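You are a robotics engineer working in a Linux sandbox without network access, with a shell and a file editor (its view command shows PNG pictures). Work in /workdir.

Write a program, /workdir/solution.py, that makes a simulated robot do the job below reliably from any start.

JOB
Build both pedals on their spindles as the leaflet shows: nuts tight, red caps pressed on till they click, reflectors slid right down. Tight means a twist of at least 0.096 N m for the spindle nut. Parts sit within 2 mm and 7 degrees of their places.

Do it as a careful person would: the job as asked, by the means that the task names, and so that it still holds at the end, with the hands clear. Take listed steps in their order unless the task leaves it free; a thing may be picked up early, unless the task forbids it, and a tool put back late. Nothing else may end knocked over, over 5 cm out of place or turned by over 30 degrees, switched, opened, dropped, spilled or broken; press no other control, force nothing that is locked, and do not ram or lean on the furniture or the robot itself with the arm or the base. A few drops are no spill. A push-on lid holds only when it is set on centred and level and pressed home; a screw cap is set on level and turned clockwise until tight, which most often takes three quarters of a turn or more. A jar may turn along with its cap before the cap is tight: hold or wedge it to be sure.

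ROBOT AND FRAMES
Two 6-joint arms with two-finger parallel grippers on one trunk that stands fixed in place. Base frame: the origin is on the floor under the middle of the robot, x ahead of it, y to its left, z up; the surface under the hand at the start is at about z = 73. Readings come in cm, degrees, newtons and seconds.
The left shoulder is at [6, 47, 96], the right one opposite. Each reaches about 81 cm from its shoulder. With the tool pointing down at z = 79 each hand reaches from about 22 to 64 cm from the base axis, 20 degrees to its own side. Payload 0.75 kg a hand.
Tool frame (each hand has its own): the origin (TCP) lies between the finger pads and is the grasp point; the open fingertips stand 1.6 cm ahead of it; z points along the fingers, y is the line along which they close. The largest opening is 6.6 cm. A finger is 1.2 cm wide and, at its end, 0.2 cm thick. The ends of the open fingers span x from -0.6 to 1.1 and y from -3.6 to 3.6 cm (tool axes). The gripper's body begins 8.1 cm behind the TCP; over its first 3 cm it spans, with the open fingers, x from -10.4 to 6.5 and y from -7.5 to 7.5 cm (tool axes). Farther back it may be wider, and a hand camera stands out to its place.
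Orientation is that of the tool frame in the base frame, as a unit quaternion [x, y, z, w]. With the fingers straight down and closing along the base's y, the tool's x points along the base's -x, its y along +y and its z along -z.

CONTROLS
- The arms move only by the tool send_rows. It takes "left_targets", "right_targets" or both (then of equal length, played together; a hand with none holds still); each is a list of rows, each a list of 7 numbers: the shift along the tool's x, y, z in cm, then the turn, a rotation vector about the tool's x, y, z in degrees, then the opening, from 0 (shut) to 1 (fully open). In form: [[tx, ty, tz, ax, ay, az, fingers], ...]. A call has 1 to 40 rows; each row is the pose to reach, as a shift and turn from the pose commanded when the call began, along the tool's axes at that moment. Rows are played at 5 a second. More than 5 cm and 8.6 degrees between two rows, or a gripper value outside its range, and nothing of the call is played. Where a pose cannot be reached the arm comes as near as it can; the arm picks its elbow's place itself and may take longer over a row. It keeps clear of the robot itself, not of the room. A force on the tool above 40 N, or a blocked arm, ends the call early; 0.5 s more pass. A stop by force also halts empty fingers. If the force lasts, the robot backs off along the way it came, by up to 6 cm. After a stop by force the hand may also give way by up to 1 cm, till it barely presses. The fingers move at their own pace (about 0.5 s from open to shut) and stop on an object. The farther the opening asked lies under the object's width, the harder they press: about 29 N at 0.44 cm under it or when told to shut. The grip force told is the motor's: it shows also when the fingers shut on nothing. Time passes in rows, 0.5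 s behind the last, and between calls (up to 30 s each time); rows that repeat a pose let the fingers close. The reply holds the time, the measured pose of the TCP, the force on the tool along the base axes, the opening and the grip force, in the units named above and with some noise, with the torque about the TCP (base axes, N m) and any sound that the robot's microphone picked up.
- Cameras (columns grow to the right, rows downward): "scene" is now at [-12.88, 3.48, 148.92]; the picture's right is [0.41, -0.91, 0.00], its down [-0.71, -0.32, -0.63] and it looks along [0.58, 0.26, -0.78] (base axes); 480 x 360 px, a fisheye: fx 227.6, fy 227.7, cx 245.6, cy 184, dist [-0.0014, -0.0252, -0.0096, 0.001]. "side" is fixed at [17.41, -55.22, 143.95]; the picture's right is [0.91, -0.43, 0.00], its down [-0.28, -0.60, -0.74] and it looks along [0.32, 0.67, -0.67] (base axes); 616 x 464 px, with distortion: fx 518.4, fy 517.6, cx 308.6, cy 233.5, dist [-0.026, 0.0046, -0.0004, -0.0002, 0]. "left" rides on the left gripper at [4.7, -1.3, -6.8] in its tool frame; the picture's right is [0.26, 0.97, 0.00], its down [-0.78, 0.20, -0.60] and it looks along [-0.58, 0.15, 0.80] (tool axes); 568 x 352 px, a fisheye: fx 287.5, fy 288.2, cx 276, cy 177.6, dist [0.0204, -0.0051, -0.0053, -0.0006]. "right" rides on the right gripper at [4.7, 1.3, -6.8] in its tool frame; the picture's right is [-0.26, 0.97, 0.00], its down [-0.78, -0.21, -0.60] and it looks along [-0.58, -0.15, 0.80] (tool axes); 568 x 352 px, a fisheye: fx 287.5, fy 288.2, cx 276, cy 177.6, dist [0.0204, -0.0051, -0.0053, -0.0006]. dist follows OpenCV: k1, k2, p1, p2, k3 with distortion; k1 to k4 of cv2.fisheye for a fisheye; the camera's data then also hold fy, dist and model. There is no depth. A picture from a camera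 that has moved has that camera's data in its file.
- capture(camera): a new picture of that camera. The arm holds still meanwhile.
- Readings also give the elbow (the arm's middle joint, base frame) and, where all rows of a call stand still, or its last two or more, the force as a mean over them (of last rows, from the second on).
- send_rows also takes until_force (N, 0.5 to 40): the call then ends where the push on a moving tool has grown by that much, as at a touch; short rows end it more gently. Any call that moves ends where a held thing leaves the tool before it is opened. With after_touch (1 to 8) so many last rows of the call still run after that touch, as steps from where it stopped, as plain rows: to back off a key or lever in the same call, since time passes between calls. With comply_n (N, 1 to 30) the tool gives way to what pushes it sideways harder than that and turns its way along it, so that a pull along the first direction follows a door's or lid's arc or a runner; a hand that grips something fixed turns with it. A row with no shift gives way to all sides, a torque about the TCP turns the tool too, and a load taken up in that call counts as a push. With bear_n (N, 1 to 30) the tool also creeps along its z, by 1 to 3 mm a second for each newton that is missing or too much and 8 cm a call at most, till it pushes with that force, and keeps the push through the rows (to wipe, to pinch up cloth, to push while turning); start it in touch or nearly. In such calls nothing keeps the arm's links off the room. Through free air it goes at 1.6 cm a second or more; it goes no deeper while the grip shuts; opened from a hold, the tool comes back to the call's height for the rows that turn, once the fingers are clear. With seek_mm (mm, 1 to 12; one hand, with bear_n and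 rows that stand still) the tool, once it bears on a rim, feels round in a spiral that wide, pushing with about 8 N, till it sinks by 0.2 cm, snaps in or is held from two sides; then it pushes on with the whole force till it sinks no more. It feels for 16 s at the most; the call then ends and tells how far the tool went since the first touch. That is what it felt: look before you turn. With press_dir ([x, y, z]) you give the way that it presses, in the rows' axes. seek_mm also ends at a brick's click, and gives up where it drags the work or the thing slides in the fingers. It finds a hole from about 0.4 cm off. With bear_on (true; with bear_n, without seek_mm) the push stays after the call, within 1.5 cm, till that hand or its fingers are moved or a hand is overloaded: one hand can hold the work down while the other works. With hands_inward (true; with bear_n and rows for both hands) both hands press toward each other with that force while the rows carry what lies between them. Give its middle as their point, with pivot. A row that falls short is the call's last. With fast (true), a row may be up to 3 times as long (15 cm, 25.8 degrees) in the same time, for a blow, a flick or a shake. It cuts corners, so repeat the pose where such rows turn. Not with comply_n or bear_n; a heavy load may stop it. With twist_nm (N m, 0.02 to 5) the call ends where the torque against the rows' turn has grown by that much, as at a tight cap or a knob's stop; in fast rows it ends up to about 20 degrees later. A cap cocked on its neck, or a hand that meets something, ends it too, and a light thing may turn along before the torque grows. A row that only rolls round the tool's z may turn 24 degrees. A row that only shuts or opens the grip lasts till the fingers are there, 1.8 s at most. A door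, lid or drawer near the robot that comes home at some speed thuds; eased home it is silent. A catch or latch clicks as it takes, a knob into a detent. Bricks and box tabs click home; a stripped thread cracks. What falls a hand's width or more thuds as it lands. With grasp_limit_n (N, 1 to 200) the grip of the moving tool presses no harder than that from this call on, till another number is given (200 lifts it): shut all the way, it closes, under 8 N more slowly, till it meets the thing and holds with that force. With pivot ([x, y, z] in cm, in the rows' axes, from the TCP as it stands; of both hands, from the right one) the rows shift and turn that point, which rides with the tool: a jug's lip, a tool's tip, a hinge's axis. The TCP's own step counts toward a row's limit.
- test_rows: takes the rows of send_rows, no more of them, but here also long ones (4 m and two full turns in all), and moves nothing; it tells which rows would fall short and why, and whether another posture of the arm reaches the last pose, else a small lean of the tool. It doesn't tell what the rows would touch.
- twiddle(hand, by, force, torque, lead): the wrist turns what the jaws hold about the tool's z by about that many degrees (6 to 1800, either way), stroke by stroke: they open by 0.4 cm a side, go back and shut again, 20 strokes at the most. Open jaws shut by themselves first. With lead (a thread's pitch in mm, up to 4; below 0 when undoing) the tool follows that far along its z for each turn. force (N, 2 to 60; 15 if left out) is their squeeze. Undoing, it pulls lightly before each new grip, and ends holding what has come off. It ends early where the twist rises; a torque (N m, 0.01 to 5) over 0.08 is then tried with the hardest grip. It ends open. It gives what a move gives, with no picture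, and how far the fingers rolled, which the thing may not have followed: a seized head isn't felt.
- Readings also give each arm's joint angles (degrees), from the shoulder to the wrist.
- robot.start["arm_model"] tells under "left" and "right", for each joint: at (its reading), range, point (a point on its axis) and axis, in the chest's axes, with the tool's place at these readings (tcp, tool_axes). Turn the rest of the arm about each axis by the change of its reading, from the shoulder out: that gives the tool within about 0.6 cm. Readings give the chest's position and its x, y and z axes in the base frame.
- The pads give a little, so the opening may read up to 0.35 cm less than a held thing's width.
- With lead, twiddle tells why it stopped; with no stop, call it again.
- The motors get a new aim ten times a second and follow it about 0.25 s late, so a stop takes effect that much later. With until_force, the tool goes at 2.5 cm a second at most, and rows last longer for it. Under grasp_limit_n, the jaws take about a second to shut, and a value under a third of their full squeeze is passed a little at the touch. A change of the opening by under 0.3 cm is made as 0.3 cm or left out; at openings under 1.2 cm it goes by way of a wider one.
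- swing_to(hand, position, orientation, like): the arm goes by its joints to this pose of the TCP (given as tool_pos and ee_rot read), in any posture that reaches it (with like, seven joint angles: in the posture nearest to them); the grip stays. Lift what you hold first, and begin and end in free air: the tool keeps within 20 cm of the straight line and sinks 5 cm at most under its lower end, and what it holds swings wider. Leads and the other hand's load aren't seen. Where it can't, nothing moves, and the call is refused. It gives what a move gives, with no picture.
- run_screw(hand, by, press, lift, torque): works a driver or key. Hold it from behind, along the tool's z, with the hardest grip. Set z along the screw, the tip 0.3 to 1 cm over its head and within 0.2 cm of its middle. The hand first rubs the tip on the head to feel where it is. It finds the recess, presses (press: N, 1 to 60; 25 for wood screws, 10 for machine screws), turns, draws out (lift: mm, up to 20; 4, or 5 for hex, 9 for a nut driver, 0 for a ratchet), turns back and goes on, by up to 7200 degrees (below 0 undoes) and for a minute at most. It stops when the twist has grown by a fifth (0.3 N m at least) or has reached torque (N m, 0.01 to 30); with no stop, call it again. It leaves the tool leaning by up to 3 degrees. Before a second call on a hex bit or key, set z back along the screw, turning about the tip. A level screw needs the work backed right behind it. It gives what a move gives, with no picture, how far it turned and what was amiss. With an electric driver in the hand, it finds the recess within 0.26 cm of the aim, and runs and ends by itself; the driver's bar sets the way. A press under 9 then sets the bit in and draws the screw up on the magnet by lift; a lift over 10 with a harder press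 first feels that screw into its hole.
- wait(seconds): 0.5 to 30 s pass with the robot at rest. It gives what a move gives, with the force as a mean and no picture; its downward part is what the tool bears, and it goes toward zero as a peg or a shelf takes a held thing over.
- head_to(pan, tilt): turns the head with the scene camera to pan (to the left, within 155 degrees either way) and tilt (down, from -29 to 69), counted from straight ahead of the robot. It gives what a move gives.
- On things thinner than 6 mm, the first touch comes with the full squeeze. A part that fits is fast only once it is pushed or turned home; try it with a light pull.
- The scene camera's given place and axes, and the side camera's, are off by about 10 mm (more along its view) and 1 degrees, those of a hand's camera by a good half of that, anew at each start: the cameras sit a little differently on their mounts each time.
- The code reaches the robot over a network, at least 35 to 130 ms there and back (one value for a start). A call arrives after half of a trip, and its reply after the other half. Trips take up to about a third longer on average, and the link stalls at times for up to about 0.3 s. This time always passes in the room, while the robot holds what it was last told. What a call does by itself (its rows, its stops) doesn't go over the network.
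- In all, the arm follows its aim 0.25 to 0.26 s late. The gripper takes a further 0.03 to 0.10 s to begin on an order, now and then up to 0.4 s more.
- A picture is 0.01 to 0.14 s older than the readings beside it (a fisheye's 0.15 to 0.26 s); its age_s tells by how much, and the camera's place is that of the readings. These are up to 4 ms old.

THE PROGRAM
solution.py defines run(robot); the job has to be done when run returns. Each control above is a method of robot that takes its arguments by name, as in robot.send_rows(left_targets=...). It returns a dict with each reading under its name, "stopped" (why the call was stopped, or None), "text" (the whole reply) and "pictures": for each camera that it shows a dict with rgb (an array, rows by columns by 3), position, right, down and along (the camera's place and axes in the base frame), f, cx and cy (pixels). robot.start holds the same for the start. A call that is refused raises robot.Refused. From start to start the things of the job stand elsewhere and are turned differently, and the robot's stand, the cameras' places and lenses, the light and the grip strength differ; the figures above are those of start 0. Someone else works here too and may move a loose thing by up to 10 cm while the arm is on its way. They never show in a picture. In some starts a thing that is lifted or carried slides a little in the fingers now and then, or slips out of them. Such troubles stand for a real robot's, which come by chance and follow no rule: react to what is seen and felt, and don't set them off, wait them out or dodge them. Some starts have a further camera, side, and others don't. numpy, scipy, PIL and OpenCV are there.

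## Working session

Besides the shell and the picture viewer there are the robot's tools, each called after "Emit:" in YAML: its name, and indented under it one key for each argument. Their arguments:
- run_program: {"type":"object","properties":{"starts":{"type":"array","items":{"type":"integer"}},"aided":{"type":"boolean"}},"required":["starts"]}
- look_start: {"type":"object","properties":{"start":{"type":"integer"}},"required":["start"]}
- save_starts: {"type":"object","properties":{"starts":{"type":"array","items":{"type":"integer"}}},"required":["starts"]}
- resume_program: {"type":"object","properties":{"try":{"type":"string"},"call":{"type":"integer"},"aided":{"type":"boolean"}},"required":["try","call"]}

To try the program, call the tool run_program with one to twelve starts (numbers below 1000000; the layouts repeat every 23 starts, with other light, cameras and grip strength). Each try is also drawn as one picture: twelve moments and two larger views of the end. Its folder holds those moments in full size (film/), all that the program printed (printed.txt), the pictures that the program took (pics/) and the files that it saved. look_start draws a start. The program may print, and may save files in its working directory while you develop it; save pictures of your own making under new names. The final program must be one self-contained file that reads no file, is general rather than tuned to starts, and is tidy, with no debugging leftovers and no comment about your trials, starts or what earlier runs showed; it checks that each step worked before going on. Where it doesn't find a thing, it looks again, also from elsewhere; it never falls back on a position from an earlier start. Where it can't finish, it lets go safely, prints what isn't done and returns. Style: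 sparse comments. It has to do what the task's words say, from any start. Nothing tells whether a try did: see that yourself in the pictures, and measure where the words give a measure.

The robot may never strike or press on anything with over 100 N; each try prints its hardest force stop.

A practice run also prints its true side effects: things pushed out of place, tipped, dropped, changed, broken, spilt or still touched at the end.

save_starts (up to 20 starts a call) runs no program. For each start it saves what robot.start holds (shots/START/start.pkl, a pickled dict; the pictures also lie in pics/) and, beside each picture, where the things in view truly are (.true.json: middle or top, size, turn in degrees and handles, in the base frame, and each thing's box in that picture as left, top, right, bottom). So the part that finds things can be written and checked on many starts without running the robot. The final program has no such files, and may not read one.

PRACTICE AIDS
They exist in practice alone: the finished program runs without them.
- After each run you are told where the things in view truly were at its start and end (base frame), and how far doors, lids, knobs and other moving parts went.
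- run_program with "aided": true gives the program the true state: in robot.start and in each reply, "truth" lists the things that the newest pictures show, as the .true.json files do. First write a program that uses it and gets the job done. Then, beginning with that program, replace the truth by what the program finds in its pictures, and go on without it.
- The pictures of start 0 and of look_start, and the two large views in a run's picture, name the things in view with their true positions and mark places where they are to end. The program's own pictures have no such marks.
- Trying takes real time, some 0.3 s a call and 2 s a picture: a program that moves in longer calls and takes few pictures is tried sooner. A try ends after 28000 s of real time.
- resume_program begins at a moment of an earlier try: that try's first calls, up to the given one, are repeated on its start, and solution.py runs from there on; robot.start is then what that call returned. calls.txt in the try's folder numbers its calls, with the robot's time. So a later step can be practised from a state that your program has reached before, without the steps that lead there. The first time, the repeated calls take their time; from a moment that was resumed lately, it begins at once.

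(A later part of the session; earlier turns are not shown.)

Emit:
run_program:
  starts: [0,2,4,7,12,14,17,18,20,22,5,9]
  aided: true

```text
start 0: the program ran to its end; ended at 192 s after 104 calls; force stops 0; side effects: none; picture: runs/041_start0/film.png
truly, at the start (base frame, cm): pedal body middle [65.6, 16.8, 77.7], turned 28.0 degrees; pedal bearing middle [55.5, 16.0, 75.3], turned -90.0 degrees; amber reflector middle [54.5, 24.0, 77.0], turned -90.0 degrees; amber reflector middle [54.5, 29.5, 77.0], turned -90.0 degrees; pedal body middle [64.7, -15.7, 77.7], turned 19.0 degrees; pedal bearing middle [55.5, -17.0, 75.3], turned -90.0 degrees; amber reflector middle [54.5, -25.0, 77.0], turned -90.0 degrees; amber reflector middle [54.5, -30.5, 77.0], turned -90.0 degrees; spindle nut middle [42.9, 14.9, 74.6], turned 28.0 degrees; dust cap middle [36.8, 20.6, 74.1], turned -153.0 degrees; spindle nut middle [47.0, -17.0, 74.6], turned -90.0 degrees; dust cap middle [41.9, -23.9, 75.3], turned -177.0 degrees; blue nipple driver middle [36.2, 49.0, 79.6], turned -90.0 degrees; rim plug middle [25.3, 47.6, 75.2], turned -90.0 degrees; driver holder middle [36.0, 49.0, 75.3], turned -90.0 degrees; rim plug middle [21.7, 47.6, 75.2], turned -90.0 degrees
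truly, at the end (base frame, cm): pedal body middle [65.6, 16.8, 77.7], turned 28.0 degrees; pedal bearing middle [55.5, 16.0, 75.3], turned -90.0 degrees; amber reflector middle [54.5, 24.0, 77.0], turned -90.0 degrees; amber reflector middle [54.5, 29.5, 77.0], turned -90.0 degrees; pedal body middle [64.7, -15.7, 77.7], turned 19.0 degrees; pedal bearing middle [55.5, -17.0, 75.3], turned -90.0 degrees; amber reflector middle [54.5, -25.0, 77.0], turned -90.0 degrees; amber reflector middle [54.5, -30.5, 77.0], turned -90.0 degrees; spindle nut middle [42.9, 14.9, 74.6], turned 28.0 degrees; dust cap middle [36.8, 20.6, 74.1], turned -153.0 degrees; spindle nut middle [47.0, -17.0, 74.6], turned -90.0 degrees; dust cap middle [41.9, -23.9, 75.3], turned -177.0 degrees; blue nipple driver middle [36.2, 49.0, 79.6], turned -90.0 degrees; driver holder middle [36.0, 49.0, 75.3], turned -90.0 degrees; plug rack middle [23.5, 53.0, 74.1], turned -90.0 degrees; front wheel middle [35.5, 74.5, 93.0], turned -90.0 degrees

start 2: the program ran to its end; ended at 182 s after 104 calls; force stops 0; side effects: none; picture: runs/041_start2/film.png
truly, at the start (base frame, cm): pedal body middle [66.1, 23.5, 77.7], turned -23.0 degrees; pedal bearing middle [55.5, 21.0, 75.3], turned -90.0 degrees; amber reflector middle [54.5, 29.0, 77.0], turned -90.0 degrees; amber reflector middle [54.5, 34.5, 77.0], turned -90.0 degrees; pedal body middle [67.6, -16.1, 77.7], turned -52.0 degrees; pedal bearing middle [55.5, -12.0, 75.3], turned -90.0 degrees; amber reflector middle [54.5, -20.0, 77.0], turned -90.0 degrees; amber reflector middle [54.5, -25.5, 77.0], turned -90.0 degrees; spindle nut middle [41.1, 26.9, 74.6], turned 125.0 degrees; dust cap middle [46.5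, 29.0, 75.3], turned -90.0 degrees; spindle nut middle [47.0, -12.0, 74.6], turned -90.0 degrees; dust cap middle [39.4, -17.0, 74.6], turned -49.0 degrees; blue nipple driver middle [36.2, 54.0, 79.6], turned -90.0 degrees; pedal parts board middle [56.5, 4.5, 74.7], turned -90.0 degrees; rim plug middle [25.3, 52.6, 75.2], turned -90.0 degrees; pedal holder middle [58.5, 4.5, 79.6], turned -90.0 degrees
truly, at the end (base frame, cm): pedal body middle [66.1, 23.5, 77.7], turned -23.0 degrees; pedal bearing middle [55.5, 21.0, 75.3], turned -90.0 degrees; amber reflector middle [54.5, 29.0, 77.0], turned -90.0 degrees; amber reflector middle [54.5, 34.5, 77.0], turned -90.0 degrees; pedal body middle [67.6, -16.1, 77.7], turned -52.0 degrees; pedal bearing middle [55.5, -12.0, 75.3], turned -90.0 degrees; amber reflector middle [54.5, -20.0, 77.0], turned -90.0 degrees; amber reflector middle [54.5, -25.5, 77.0], turned -90.0 degrees; spindle nut middle [41.1, 26.9, 74.6], turned 125.0 degrees; dust cap middle [46.5, 29.0, 75.3], turned -90.0 degrees; spindle nut middle [47.0, -12.0, 74.6], turned -90.0 degrees; dust cap middle [39.4, -17.0, 74.6], turned -49.0 degrees; blue nipple driver middle [36.2, 54.0, 79.6], turned -90.0 degrees; driver holder middle [36.0, 54.0, 75.3], turned -90.0 degrees; plug rack middle [23.5, 58.0, 74.1], turned -90.0 degrees

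start 4: the program ran to its end; ended at 186 s after 104 calls; force stops 0; side effects: none; picture: runs/041_start4/film.png
truly, at the start (base frame, cm): pedal body middle [68.0, 13.5, 77.7], turned 51.0 degrees; pedal bearing middle [55.5, 21.0, 75.3], turned -90.0 degrees; amber reflector middle [54.5, 29.0, 77.0], turned -90.0 degrees; amber reflector middle [54.5, 34.5, 77.0], turned -90.0 degrees; pedal body middle [61.1, -12.9, 77.7], turned 123.0 degrees; pedal bearing middle [55.5, -12.0, 75.3], turned -90.0 degrees; amber reflector middle [54.5, -20.0, 77.0], turned -90.0 degrees; amber reflector middle [54.5, -25.5, 77.0], turned -90.0 degrees; spindle nut middle [47.8, 14.3, 74.6], turned -178.0 degrees; dust cap middle [37.0, 22.8, 74.1], turned -77.0 degrees; spindle nut middle [40.5, -10.7, 73.9], turned 90.0 degrees; dust cap middle [36.8, -15.0, 74.1], turned -29.0 degrees; blue nipple driver middle [36.2, 54.0, 79.6], turned -90.0 degrees; pedal holder middle [58.5, 4.5, 79.6], turned -90.0 degrees; pedal parts board middle [56.5, 4.5, 74.7], turned -90.0 degrees; rim plug middle [25.3, 52.6, 75.2], turned -90.0 degrees
truly, at the end (base frame, cm): pedal body middle [68.0, 13.5, 77.7], turned 51.0 degrees; pedal bearing middle [55.5, 21.0, 75.3], turned -90.0 degrees; amber reflector middle [54.5, 29.0, 77.0], turned -90.0 degrees; amber reflector middle [54.5, 34.5, 77.0], turned -90.0 degrees; pedal body middle [61.1, -12.9, 77.7], turned 123.0 degrees; pedal bearing middle [55.5, -12.0, 75.3], turned -90.0 degrees; amber reflector middle [54.5, -20.0, 77.0], turned -90.0 degrees; amber reflector middle [54.5, -25.5, 77.0], turned -90.0 degrees; spindle nut middle [47.8, 14.3, 74.6], turned -178.0 degrees; dust cap middle [37.0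, 22.8, 74.1], turned -77.0 degrees; spindle nut middle [40.5, -10.7, 73.9], turned 90.0 degrees; dust cap middle [36.8, -15.0, 74.1], turned -29.0 degrees; blue nipple driver middle [36.2, 54.0, 79.6], turned -90.0 degrees; driver holder middle [36.0, 54.0, 75.3], turned -90.0 degrees; plug rack middle [23.5, 58.0, 74.1], turned -90.0 degrees

start 7: the program ran to its end; ended at 184 s after 104 calls; force stops 0; side effects: none; picture: runs/041_start7/film.png
truly, at the start (base frame, cm): pedal body middle [62.5, 20.5, 77.7], turned 122.0 degrees; pedal bearing middle [55.5, 16.0, 75.3], turned -90.0 degrees; amber reflector middle [54.5, 24.0, 77.0], turned -90.0 degrees; amber reflector middle [54.5, 29.5, 77.0], turned -90.0 degrees; pedal body middle [67.1, -6.6, 77.7], turned 72.0 degrees; pedal bearing middle [55.5, -17.0, 75.3], turned -90.0 degrees; amber reflector middle [54.5, -25.0, 77.0], turned -90.0 degrees; amber reflector middle [54.5, -30.5, 77.0], turned -90.0 degrees; spindle nut middle [46.8, 4.9, 74.6], turned -61.0 degrees; dust cap middle [43.9, 20.2, 75.3], turned -136.0 degrees; spindle nut middle [39.5, -17.0, 73.4], turned -142.0 degrees; dust cap middle [42.8, -22.7, 75.3], turned -90.0 degrees; blue nipple driver middle [36.2, 49.0, 79.6], turned -90.0 degrees; driver holder middle [36.0, 49.0, 75.3], turned -90.0 degrees; pedal parts board middle [56.5, -0.5, 74.7], turned -90.0 degrees; pedal holder middle [58.5, -0.5, 79.6], turned -90.0 degrees
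truly, at the end (base frame, cm): pedal body middle [62.5, 20.5, 77.7], turned 122.0 degrees; pedal bearing middle [55.5, 16.0, 75.3], turned -90.0 degrees; amber reflector middle [54.5, 24.0, 77.0], turned -90.0 degrees; amber reflector middle [54.5, 29.5, 77.0], turned -90.0 degrees; pedal body middle [67.1, -6.6, 77.7], turned 72.0 degrees; pedal bearing middle [55.5, -17.0, 75.3], turned -90.0 degrees; amber reflector middle [54.5, -25.0, 77.0], turned -90.0 degrees; amber reflector middle [54.5, -30.5, 77.0], turned -90.0 degrees; spindle nut middle [46.8, 4.9, 74.6], turned -61.0 degrees; dust cap middle [43.9, 20.2, 75.3], turned -136.0 degrees; spindle nut middle [39.5, -17.0, 73.4], turned -142.0 degrees; dust cap middle [42.8, -22.7, 75.3], turned -90.0 degrees; blue nipple driver middle [36.2, 49.0, 79.6], turned -90.0 degrees; rim plug middle [25.3, 47.6, 75.2], turned -90.0 degrees; rim plug middle [21.7, 47.6, 75.2], turned -90.0 degrees; rim plug middle [25.3, 51.2, 75.2], turned -90.0 degrees

start 12: the program ran to its end; ended at 186 s after 104 calls; force stops 0; side effects: none; picture: runs/041_start12/film.png
truly, at the start (base frame, cm): pedal body middle [63.3, 21.0, 77.7], turned -62.0 degrees; pedal bearing middle [55.5, 21.0, 75.3], turned -90.0 degrees; amber reflector middle [54.5, 29.0, 77.0], turned -90.0 degrees; amber reflector middle [54.5, 34.5, 77.0], turned -90.0 degrees; pedal body middle [59.4, -15.8, 77.7], turned 92.0 degrees; pedal bearing middle [55.5, -12.0, 75.3], turned -90.0 degrees; amber reflector middle [54.5, -20.0, 77.0], turned -90.0 degrees; amber reflector middle [54.5, -25.5, 77.0], turned -90.0 degrees; spindle nut middle [39.7, 19.1, 73.9], turned 92.0 degrees; dust cap middle [49.2, 29.9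, 75.3], turned 30.0 degrees; spindle nut middle [49.7, -12.5, 74.6], turned -63.0 degrees; dust cap middle [41.3, -15.2, 75.3], turned -23.0 degrees; blue nipple driver middle [36.2, 54.0, 79.6], turned -90.0 degrees; driver holder middle [36.0, 54.0, 75.3], turned -90.0 degrees; pedal holder middle [58.5, 4.5, 79.6], turned -90.0 degrees; pedal parts board middle [56.5, 4.5, 74.7], turned -90.0 degrees
truly, at the end (base frame, cm): pedal body middle [63.3, 21.0, 77.7], turned -62.0 degrees; pedal bearing middle [55.5, 21.0, 75.3], turned -90.0 degrees; amber reflector middle [54.5, 29.0, 77.0], turned -90.0 degrees; amber reflector middle [54.5, 34.5, 77.0], turned -90.0 degrees; pedal body middle [59.4, -15.8, 77.7], turned 92.0 degrees; pedal bearing middle [55.5, -12.0, 75.3], turned -90.0 degrees; amber reflector middle [54.5, -20.0, 77.0], turned -90.0 degrees; amber reflector middle [54.5, -25.5, 77.0], turned -90.0 degrees; spindle nut middle [39.7, 19.1, 73.9], turned 92.0 degrees; dust cap middle [49.2, 29.9, 75.3], turned 30.0 degrees; spindle nut middle [49.7, -12.5, 74.6], turned -63.0 degrees; dust cap middle [41.3, -15.2, 75.3], turned -23.0 degrees; blue nipple driver middle [36.2, 54.0, 79.6], turned -90.0 degrees; rim plug middle [25.3, 52.6, 75.2], turned -90.0 degrees; rim plug middle [21.7, 52.6, 75.2], turned -90.0 degrees; driver holder middle [36.0, 54.0, 75.3], turned -90.0 degrees

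start 14: the program ran to its end; ended at 183 s after 104 calls; force stops 0; side effects: none; picture: runs/041_start14/film.png
truly, at the start (base frame, cm): pedal body middle [60.4, 16.3, 77.7], turned 100.0 degrees; pedal bearing middle [55.5, 11.0, 75.3], turned -90.0 degrees; amber reflector middle [54.5, 19.0, 77.0], turned -90.0 degrees; amber reflector middle [54.5, 24.5, 77.0], turned -90.0 degrees; pedal body middle [55.2, -26.4, 77.7], turned -174.0 degrees; pedal bearing middle [55.5, -22.0, 75.3], turned -90.0 degrees; amber reflector middle [54.5, -30.0, 77.0], turned -90.0 degrees; amber reflector middle [54.5, -35.5, 77.0], turned -90.0 degrees; spindle nut middle [48.6, 11.1, 74.6], turned -7.0 degrees; dust cap middle [36.5, 14.1, 74.1], turned 97.0 degrees; spindle nut middle [42.6, -21.5, 74.6], turned -100.0 degrees; dust cap middle [38.4, -24.8, 74.1], turned -9.0 degrees; blue nipple driver middle [36.2, 44.0, 79.6], turned -90.0 degrees; rim plug middle [25.3, 42.6, 75.2], turned -90.0 degrees; rim plug middle [21.7, 42.6, 75.2], turned -90.0 degrees; driver holder middle [36.0, 44.0, 75.3], turned -90.0 degrees
truly, at the end (base frame, cm): pedal body middle [60.4, 16.3, 77.7], turned 100.0 degrees; pedal bearing middle [55.5, 11.0, 75.3], turned -90.0 degrees; amber reflector middle [54.5, 19.0, 77.0], turned -90.0 degrees; amber reflector middle [54.5, 24.5, 77.0], turned -90.0 degrees; pedal body middle [55.2, -26.4, 77.7], turned -174.0 degrees; pedal bearing middle [55.5, -22.0, 75.3], turned -90.0 degrees; amber reflector middle [54.5, -30.0, 77.0], turned -90.0 degrees; amber reflector middle [54.5, -35.5, 77.0], turned -90.0 degrees; spindle nut middle [48.6, 11.1, 74.6], turned -7.0 degrees; dust cap middle [36.5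, 14.1, 74.1], turned 97.0 degrees; spindle nut middle [42.6, -21.5, 74.6], turned -100.0 degrees; dust cap middle [38.4, -24.8, 74.1], turned -9.0 degrees; blue nipple driver middle [36.2, 44.0, 79.6], turned -90.0 degrees; driver holder middle [36.0, 44.0, 75.3], turned -90.0 degrees; plug rack middle [23.5, 48.0, 74.1], turned -90.0 degrees; front wheel middle [35.5, 69.5, 93.0], turned -90.0 degrees

start 17: the program ran to its end; ended at 186 s after 104 calls; force stops 0; side effects: none; picture: runs/041_start17/film.png
truly, at the start (base frame, cm): pedal body middle [63.2, 8.8, 77.7], turned 1.0 degrees; pedal bearing middle [55.5, 11.0, 75.3], turned -90.0 degrees; amber reflector middle [54.5, 19.0, 77.0], turned -90.0 degrees; amber reflector middle [54.5, 24.5, 77.0], turned -90.0 degrees; pedal body middle [62.9, -23.3, 77.7], turned 29.0 degrees; pedal bearing middle [55.5, -22.0, 75.3], turned -90.0 degrees; amber reflector middle [54.5, -30.0, 77.0], turned -90.0 degrees; amber reflector middle [54.5, -35.5, 77.0], turned -90.0 degrees; spindle nut middle [48.3, 5.9, 74.6], turned -109.0 degrees; dust cap middle [36.4, 8.9, 74.1], turned -70.0 degrees; spindle nut middle [31.2, -22.5, 73.4], turned 37.0 degrees; dust cap middle [42.2, -28.4, 75.3], turned -80.0 degrees; blue nipple driver middle [36.2, 44.0, 79.6], turned -90.0 degrees; pedal parts board middle [56.5, -5.5, 74.7], turned -90.0 degrees; pedal holder middle [58.5, -5.5, 79.6], turned -90.0 degrees; rim plug middle [25.3, 42.6, 75.2], turned -90.0 degrees
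truly, at the end (base frame, cm): pedal body middle [63.2, 8.8, 77.7], turned 1.0 degrees; pedal bearing middle [55.5, 11.0, 75.3], turned -90.0 degrees; amber reflector middle [54.5, 19.0, 77.0], turned -90.0 degrees; amber reflector middle [54.5, 24.5, 77.0], turned -90.0 degrees; pedal body middle [62.9, -23.3, 77.7], turned 29.0 degrees; pedal bearing middle [55.5, -22.0, 75.3], turned -90.0 degrees; amber reflector middle [54.5, -30.0, 77.0], turned -90.0 degrees; amber reflector middle [54.5, -35.5, 77.0], turned -90.0 degrees; spindle nut middle [48.3, 5.9, 74.6], turned -109.0 degrees; dust cap middle [36.4, 8.9, 74.1], turned -70.0 degrees; spindle nut middle [31.2, -22.5, 73.4], turned 37.0 degrees; dust cap middle [42.2, -28.4, 75.3], turned -80.0 degrees; blue nipple driver middle [36.2, 44.0, 79.6], turned -90.0 degrees; rim plug middle [21.7, 42.6, 75.2], turned -90.0 degrees; driver holder middle [36.0, 44.0, 75.3], turned -90.0 degrees; plug rack middle [23.5, 48.0, 74.1], turned -90.0 degrees

start 18: the program ran to its end; ended at 189 s after 104 calls; force stops 0; side effects: none; picture: runs/041_start18/film.png
truly, at the start (base frame, cm): pedal body middle [64.4, 22.7, 77.7], turned 98.0 degrees; pedal bearing middle [55.5, 21.0, 75.3], turned -90.0 degrees; amber reflector middle [54.5, 29.0, 77.0], turned -90.0 degrees; amber reflector middle [54.5, 34.5, 77.0], turned -90.0 degrees; pedal body middle [69.9, 7.9, 77.7], turned -76.0 degrees; pedal bearing middle [55.5, -12.0, 75.3], turned -90.0 degrees; amber reflector middle [54.5, -20.0, 77.0], turned -90.0 degrees; amber reflector middle [54.5, -25.5, 77.0], turned -90.0 degrees; spindle nut middle [36.4, 15.3, 73.4], turned -110.0 degrees; dust cap middle [43.1, 27.1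, 75.3], turned -169.0 degrees; spindle nut middle [46.4, -15.4, 74.6], turned 113.0 degrees; dust cap middle [39.5, -17.6, 74.1], turned 146.0 degrees; blue nipple driver middle [36.2, 54.0, 79.6], turned -90.0 degrees; driver holder middle [36.0, 54.0, 75.3], turned -90.0 degrees; pedal parts board middle [56.5, 4.5, 74.7], turned -90.0 degrees; pedal holder middle [58.5, 4.5, 79.6], turned -90.0 degrees
truly, at the end (base frame, cm): pedal body middle [64.4, 22.7, 77.7], turned 98.0 degrees; pedal bearing middle [55.5, 21.0, 75.3], turned -90.0 degrees; amber reflector middle [54.5, 29.0, 77.0], turned -90.0 degrees; amber reflector middle [54.5, 34.5, 77.0], turned -90.0 degrees; pedal body middle [69.9, 7.9, 77.7], turned -76.0 degrees; pedal bearing middle [55.5, -12.0, 75.3], turned -90.0 degrees; amber reflector middle [54.5, -20.0, 77.0], turned -90.0 degrees; amber reflector middle [54.5, -25.5, 77.0], turned -90.0 degrees; spindle nut middle [36.4, 15.3, 73.4], turned -110.0 degrees; dust cap middle [43.1, 27.1, 75.3], turned -169.0 degrees; spindle nut middle [46.4, -15.4, 74.6], turned 113.0 degrees; dust cap middle [39.5, -17.6, 74.1], turned 146.0 degrees; blue nipple driver middle [36.2, 54.0, 79.6], turned -90.0 degrees; rim plug middle [25.3, 52.6, 75.2], turned -90.0 degrees; rim plug middle [21.7, 52.6, 75.2], turned -90.0 degrees; driver holder middle [36.0, 54.0, 75.3], turned -90.0 degrees

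start 20: the program ran to its end; ended at 188 s after 104 calls; force stops 0; side effects: none; picture: runs/041_start20/film.png
truly, at the start (base frame, cm): pedal body middle [68.8, 17.3, 77.7], turned -88.0 degrees; pedal bearing middle [55.5, 21.0, 75.3], turned -90.0 degrees; amber reflector middle [54.5, 29.0, 77.0], turned -90.0 degrees; amber reflector middle [54.5, 34.5, 77.0], turned -90.0 degrees; pedal body middle [67.3, -11.8, 77.7], turned -96.0 degrees; pedal bearing middle [55.5, -12.0, 75.3], turned -90.0 degrees; amber reflector middle [54.5, -20.0, 77.0], turned -90.0 degrees; amber reflector middle [54.5, -25.5, 77.0], turned -90.0 degrees; spindle nut middle [40.2, 22.5, 73.9], turned -146.0 degrees; dust cap middle [44.5, 24.4, 75.3], turned 79.0 degrees; spindle nut middle [31.5, -7.2, 73.4], turned -35.0 degrees; dust cap middle [45.5, -18.4, 75.3], turned 127.0 degrees; pedal parts board middle [56.5, 4.5, 74.7], turned -90.0 degrees; pedal holder middle [58.5, 4.5, 79.6], turned -90.0 degrees; blue nipple driver middle [36.2, 54.0, 79.6], turned -90.0 degrees; rim plug middle [25.3, 52.6, 75.2], turned -90.0 degrees
truly, at the end (base frame, cm): pedal body middle [68.8, 17.3, 77.7], turned -88.0 degrees; pedal bearing middle [55.5, 21.0, 75.3], turned -90.0 degrees; amber reflector middle [54.5, 29.0, 77.0], turned -90.0 degrees; amber reflector middle [54.5, 34.5, 77.0], turned -90.0 degrees; pedal body middle [67.3, -11.8, 77.7], turned -96.0 degrees; pedal bearing middle [55.5, -12.0, 75.3], turned -90.0 degrees; amber reflector middle [54.5, -20.0, 77.0], turned -90.0 degrees; amber reflector middle [54.5, -25.5, 77.0], turned -90.0 degrees; spindle nut middle [40.2, 22.5, 73.9], turned -146.0 degrees; dust cap middle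 [44.5, 24.4, 75.3], turned 79.0 degrees; spindle nut middle [31.5, -7.2, 73.4], turned -35.0 degrees; dust cap middle [45.5, -18.4, 75.3], turned 127.0 degrees; blue nipple driver middle [36.2, 54.0, 79.6], turned -90.0 degrees; rim plug middle [25.3, 52.6, 75.2], turned -90.0 degrees; rim plug middle [21.7, 52.6, 75.2], turned -90.0 degrees; driver holder middle [36.0, 54.0, 75.3], turned -90.0 degrees

start 22: the program ran to its end; ended at 193 s after 104 calls; force stops 0; side effects: none; picture: runs/041_start22/film.png
truly, at the start (base frame, cm): pedal body middle [67.8, 20.3, 77.7], turned -40.0 degrees; pedal bearing middle [55.5, 21.0, 75.3], turned -90.0 degrees; amber reflector middle [54.5, 29.0, 77.0], turned -90.0 degrees; amber reflector middle [54.5, 34.5, 77.0], turned -90.0 degrees; pedal body middle [63.3, -13.6, 77.7], turned -18.0 degrees; pedal bearing middle [55.5, -12.0, 75.3], turned -90.0 degrees; amber reflector middle [54.5, -20.0, 77.0], turned -90.0 degrees; amber reflector middle [54.5, -25.5, 77.0], turned -90.0 degrees; spindle nut middle [40.2, 14.8, 73.9], turned -88.0 degrees; dust cap middle [49.2, 27.3, 75.3], turned 59.0 degrees; spindle nut middle [48.6, -12.7, 74.6], turned 141.0 degrees; dust cap middle [35.9, -18.1, 74.1], turned 163.0 degrees; blue nipple driver middle [36.2, 54.0, 79.6], turned -90.0 degrees; driver holder middle [36.0, 54.0, 75.3], turned -90.0 degrees; rim plug middle [25.3, 52.6, 75.2], turned -90.0 degrees; rim plug middle [21.7, 52.6, 75.2], turned -90.0 degrees
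truly, at the end (base frame, cm): pedal body middle [67.8, 20.3, 77.7], turned -40.0 degrees; pedal bearing middle [55.5, 21.0, 75.3], turned -90.0 degrees; amber reflector middle [54.5, 29.0, 77.0], turned -90.0 degrees; amber reflector middle [54.5, 34.5, 77.0], turned -90.0 degrees; pedal body middle [63.3, -13.6, 77.7], turned -18.0 degrees; pedal bearing middle [55.5, -12.0, 75.3], turned -90.0 degrees; amber reflector middle [54.5, -20.0, 77.0], turned -90.0 degrees; amber reflector middle [54.5, -25.5, 77.0], turned -90.0 degrees; spindle nut middle [40.2, 14.8, 73.9], turned -88.0 degrees; dust cap middle [49.2, 27.3, 75.3], turned 59.0 degrees; spindle nut middle [48.6, -12.7, 74.6], turned 141.0 degrees; dust cap middle [35.9, -18.1, 74.1], turned 163.0 degrees; blue nipple driver middle [36.2, 54.0, 79.6], turned -90.0 degrees; driver holder middle [36.0, 54.0, 75.3], turned -90.0 degrees; plug rack middle [23.5, 58.0, 74.1], turned -90.0 degrees

start 5: the program ran to its end; ended at 187 s after 104 calls; force stops 0; side effects: none; picture: runs/041_start5/film.png
truly, at the start (base frame, cm): pedal body middle [68.3, 16.0, 77.7], turned -88.0 degrees; pedal bearing middle [55.5, 16.0, 75.3], turned -90.0 degrees; amber reflector middle [54.5, 24.0, 77.0], turned -90.0 degrees; amber reflector middle [54.5, 29.5, 77.0], turned -90.0 degrees; pedal body middle [63.4, -16.2, 77.7], turned 26.0 degrees; pedal bearing middle [55.5, -17.0, 75.3], turned -90.0 degrees; amber reflector middle [54.5, -25.0, 77.0], turned -90.0 degrees; amber reflector middle [54.5, -30.5, 77.0], turned -90.0 degrees; spindle nut middle [44.9, 5.5, 74.6], turned 32.0 degrees; dust cap middle [37.3, 20.8, 74.1], turned 12.0 degrees; spindle nut middle [43.0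, -15.1, 74.6], turned -14.0 degrees; dust cap middle [41.2, -22.3, 75.3], turned -49.0 degrees; blue nipple driver middle [36.2, 49.0, 79.6], turned -90.0 degrees; rim plug middle [25.3, 47.6, 75.2], turned -90.0 degrees; driver holder middle [36.0, 49.0, 75.3], turned -90.0 degrees; rim plug middle [21.7, 47.6, 75.2], turned -90.0 degrees
truly, at the end (base frame, cm): pedal body middle [68.3, 16.0, 77.7], turned -88.0 degrees; pedal bearing middle [55.5, 16.0, 75.3], turned -90.0 degrees; amber reflector middle [54.5, 24.0, 77.0], turned -90.0 degrees; amber reflector middle [54.5, 29.5, 77.0], turned -90.0 degrees; pedal body middle [63.4, -16.2, 77.7], turned 26.0 degrees; pedal bearing middle [55.5, -17.0, 75.3], turned -90.0 degrees; amber reflector middle [54.5, -25.0, 77.0], turned -90.0 degrees; amber reflector middle [54.5, -30.5, 77.0], turned -90.0 degrees; spindle nut middle [44.9, 5.5, 74.6], turned 32.0 degrees; dust cap middle [37.3, 20.8, 74.1], turned 12.0 degrees; spindle nut middle [43.0, -15.1, 74.6], turned -14.0 degrees; dust cap middle [41.2, -22.3, 75.3], turned -49.0 degrees; blue nipple driver middle [36.2, 49.0, 79.6], turned -90.0 degrees; driver holder middle [36.0, 49.0, 75.3], turned -90.0 degrees; plug rack middle [23.5, 53.0, 74.1], turned -90.0 degrees; front wheel middle [35.5, 74.5, 93.0], turned -90.0 degrees

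start 9: the program ran to its end; ended at 182 s after 104 calls; force stops 0; side effects: none; picture: runs/041_start9/film.png
truly, at the start (base frame, cm): pedal body middle [66.8, 21.1, 77.7], turned 147.0 degrees; pedal bearing middle [55.5, 21.0, 75.3], turned -90.0 degrees; amber reflector middle [54.5, 29.0, 77.0], turned -90.0 degrees; amber reflector middle [54.5, 34.5, 77.0], turned -90.0 degrees; pedal body middle [64.3, -12.4, 77.7], turned -108.0 degrees; pedal bearing middle [55.5, -12.0, 75.3], turned -90.0 degrees; amber reflector middle [54.5, -20.0, 77.0], turned -90.0 degrees; amber reflector middle [54.5, -25.5, 77.0], turned -90.0 degrees; spindle nut middle [43.1, 20.3, 74.6], turned -76.0 degrees; dust cap middle [49.8, 29.4, 75.3], turned 134.0 degrees; spindle nut middle [39.5, -15.5, 73.4], turned 114.0 degrees; dust cap middle [43.7, -18.3, 75.3], turned -90.0 degrees; blue nipple driver middle [36.2, 54.0, 79.6], turned -90.0 degrees; pedal parts board middle [56.5, 4.5, 74.7], turned -90.0 degrees; pedal holder middle [58.5, 4.5, 79.6], turned -90.0 degrees; rim plug middle [25.3, 52.6, 75.2], turned -90.0 degrees
truly, at the end (base frame, cm): pedal body middle [66.8, 21.1, 77.7], turned 147.0 degrees; pedal bearing middle [55.5, 21.0, 75.3], turned -90.0 degrees; amber reflector middle [54.5, 29.0, 77.0], turned -90.0 degrees; amber reflector middle [54.5, 34.5, 77.0], turned -90.0 degrees; pedal body middle [64.3, -12.4, 77.7], turned -108.0 degrees; pedal bearing middle [55.5, -12.0, 75.3], turned -90.0 degrees; amber reflector middle [54.5, -20.0, 77.0], turned -90.0 degrees; amber reflector middle [54.5, -25.5, 77.0], turned -90.0 degrees; spindle nut middle [43.1, 20.3, 74.6], turned -76.0 degrees; dust cap middle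 [49.8, 29.4, 75.3], turned 134.0 degrees; spindle nut middle [39.5, -15.5, 73.4], turned 114.0 degrees; dust cap middle [43.7, -18.3, 75.3], turned -90.0 degrees; blue nipple driver middle [36.2, 54.0, 79.6], turned -90.0 degrees; driver holder middle [36.0, 54.0, 75.3], turned -90.0 degrees; plug rack middle [23.5, 58.0, 74.1], turned -90.0 degrees
```

```bash
cd /workdir; ls src dev; wc -l src/* dev/*
```

```text
dev:
__pycache__
ba.pkl
ba.py
bore.py
ck_bearing0.pkl
ck_body-6.pkl
ck_body0.pkl
ck_hoverb.pkl
ck_m_bearing.pkl
ck_m_body.pkl
ck_m_cap.pkl
ck_m_hoverb.pkl
ck_m_hoverc.pkl
ck_m_hovern.pkl
ck_m_hoverr.pkl
ck_m_nut.pkl
ck_m_refl.pkl
ck_moved.pkl
dump.py
ex.py
fingerba.py
kin.py
layouts.py
lib.py
mont.py
pm.py
t1.py
t2.py
t3.py
t4.py
t5.py
t6.py
t7.py
tri.py
tri2.py
wv.py
zoom.py

src:
a_geom.py
b_view.py
c_shapes.py
d_fingers.py
e_parts.py
f_arm.py
g_bench.py
h_plan.py
     103 src/a_geom.py
      99 src/b_view.py
     188 src/c_shapes.py
      69 src/d_fingers.py
      51 src/e_parts.py
     183 src/f_arm.py
      78 src/g_bench.py
      83 src/h_plan.py
       0 dev/__pycache__
      60 dev/ba.pkl
      56 dev/ba.py
      30 dev/bore.py
    6070 dev/ck_bearing0.pkl
    6476 dev/ck_body-6.pkl
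    6063 dev/ck_body0.pkl
    6072 dev/ck_hoverb.pkl
     468 dev/ck_m_bearing.pkl
     468 dev/ck_m_body.pkl
     467 dev/ck_m_cap.pkl
     466 dev/ck_m_hoverb.pkl
     468 dev/ck_m_hoverc.pkl
     491 dev/ck_m_hovern.pkl
     473 dev/ck_m_hoverr.pkl
     471 dev/ck_m_nut.pkl
     475 dev/ck_m_refl.pkl
     470 dev/ck_moved.pkl
       4 dev/dump.py
     174 dev/ex.py
      71 dev/fingerba.py
      41 dev/kin.py
      24 dev/layouts.py
       4 dev/lib.py
      16 dev/mont.py
      57 dev/pm.py
      21 dev/t1.py
      12 dev/t2.py
      20 dev/t3.py
      23 dev/t4.py
      15 dev/t5.py
      13 dev/t6.py
      11 dev/t7.py
      32 dev/tri.py
       7 dev/tri2.py
      12 dev/wv.py
      17 dev/zoom.py
   30972 totalwc: dev/__pycache__: Is a directory
```

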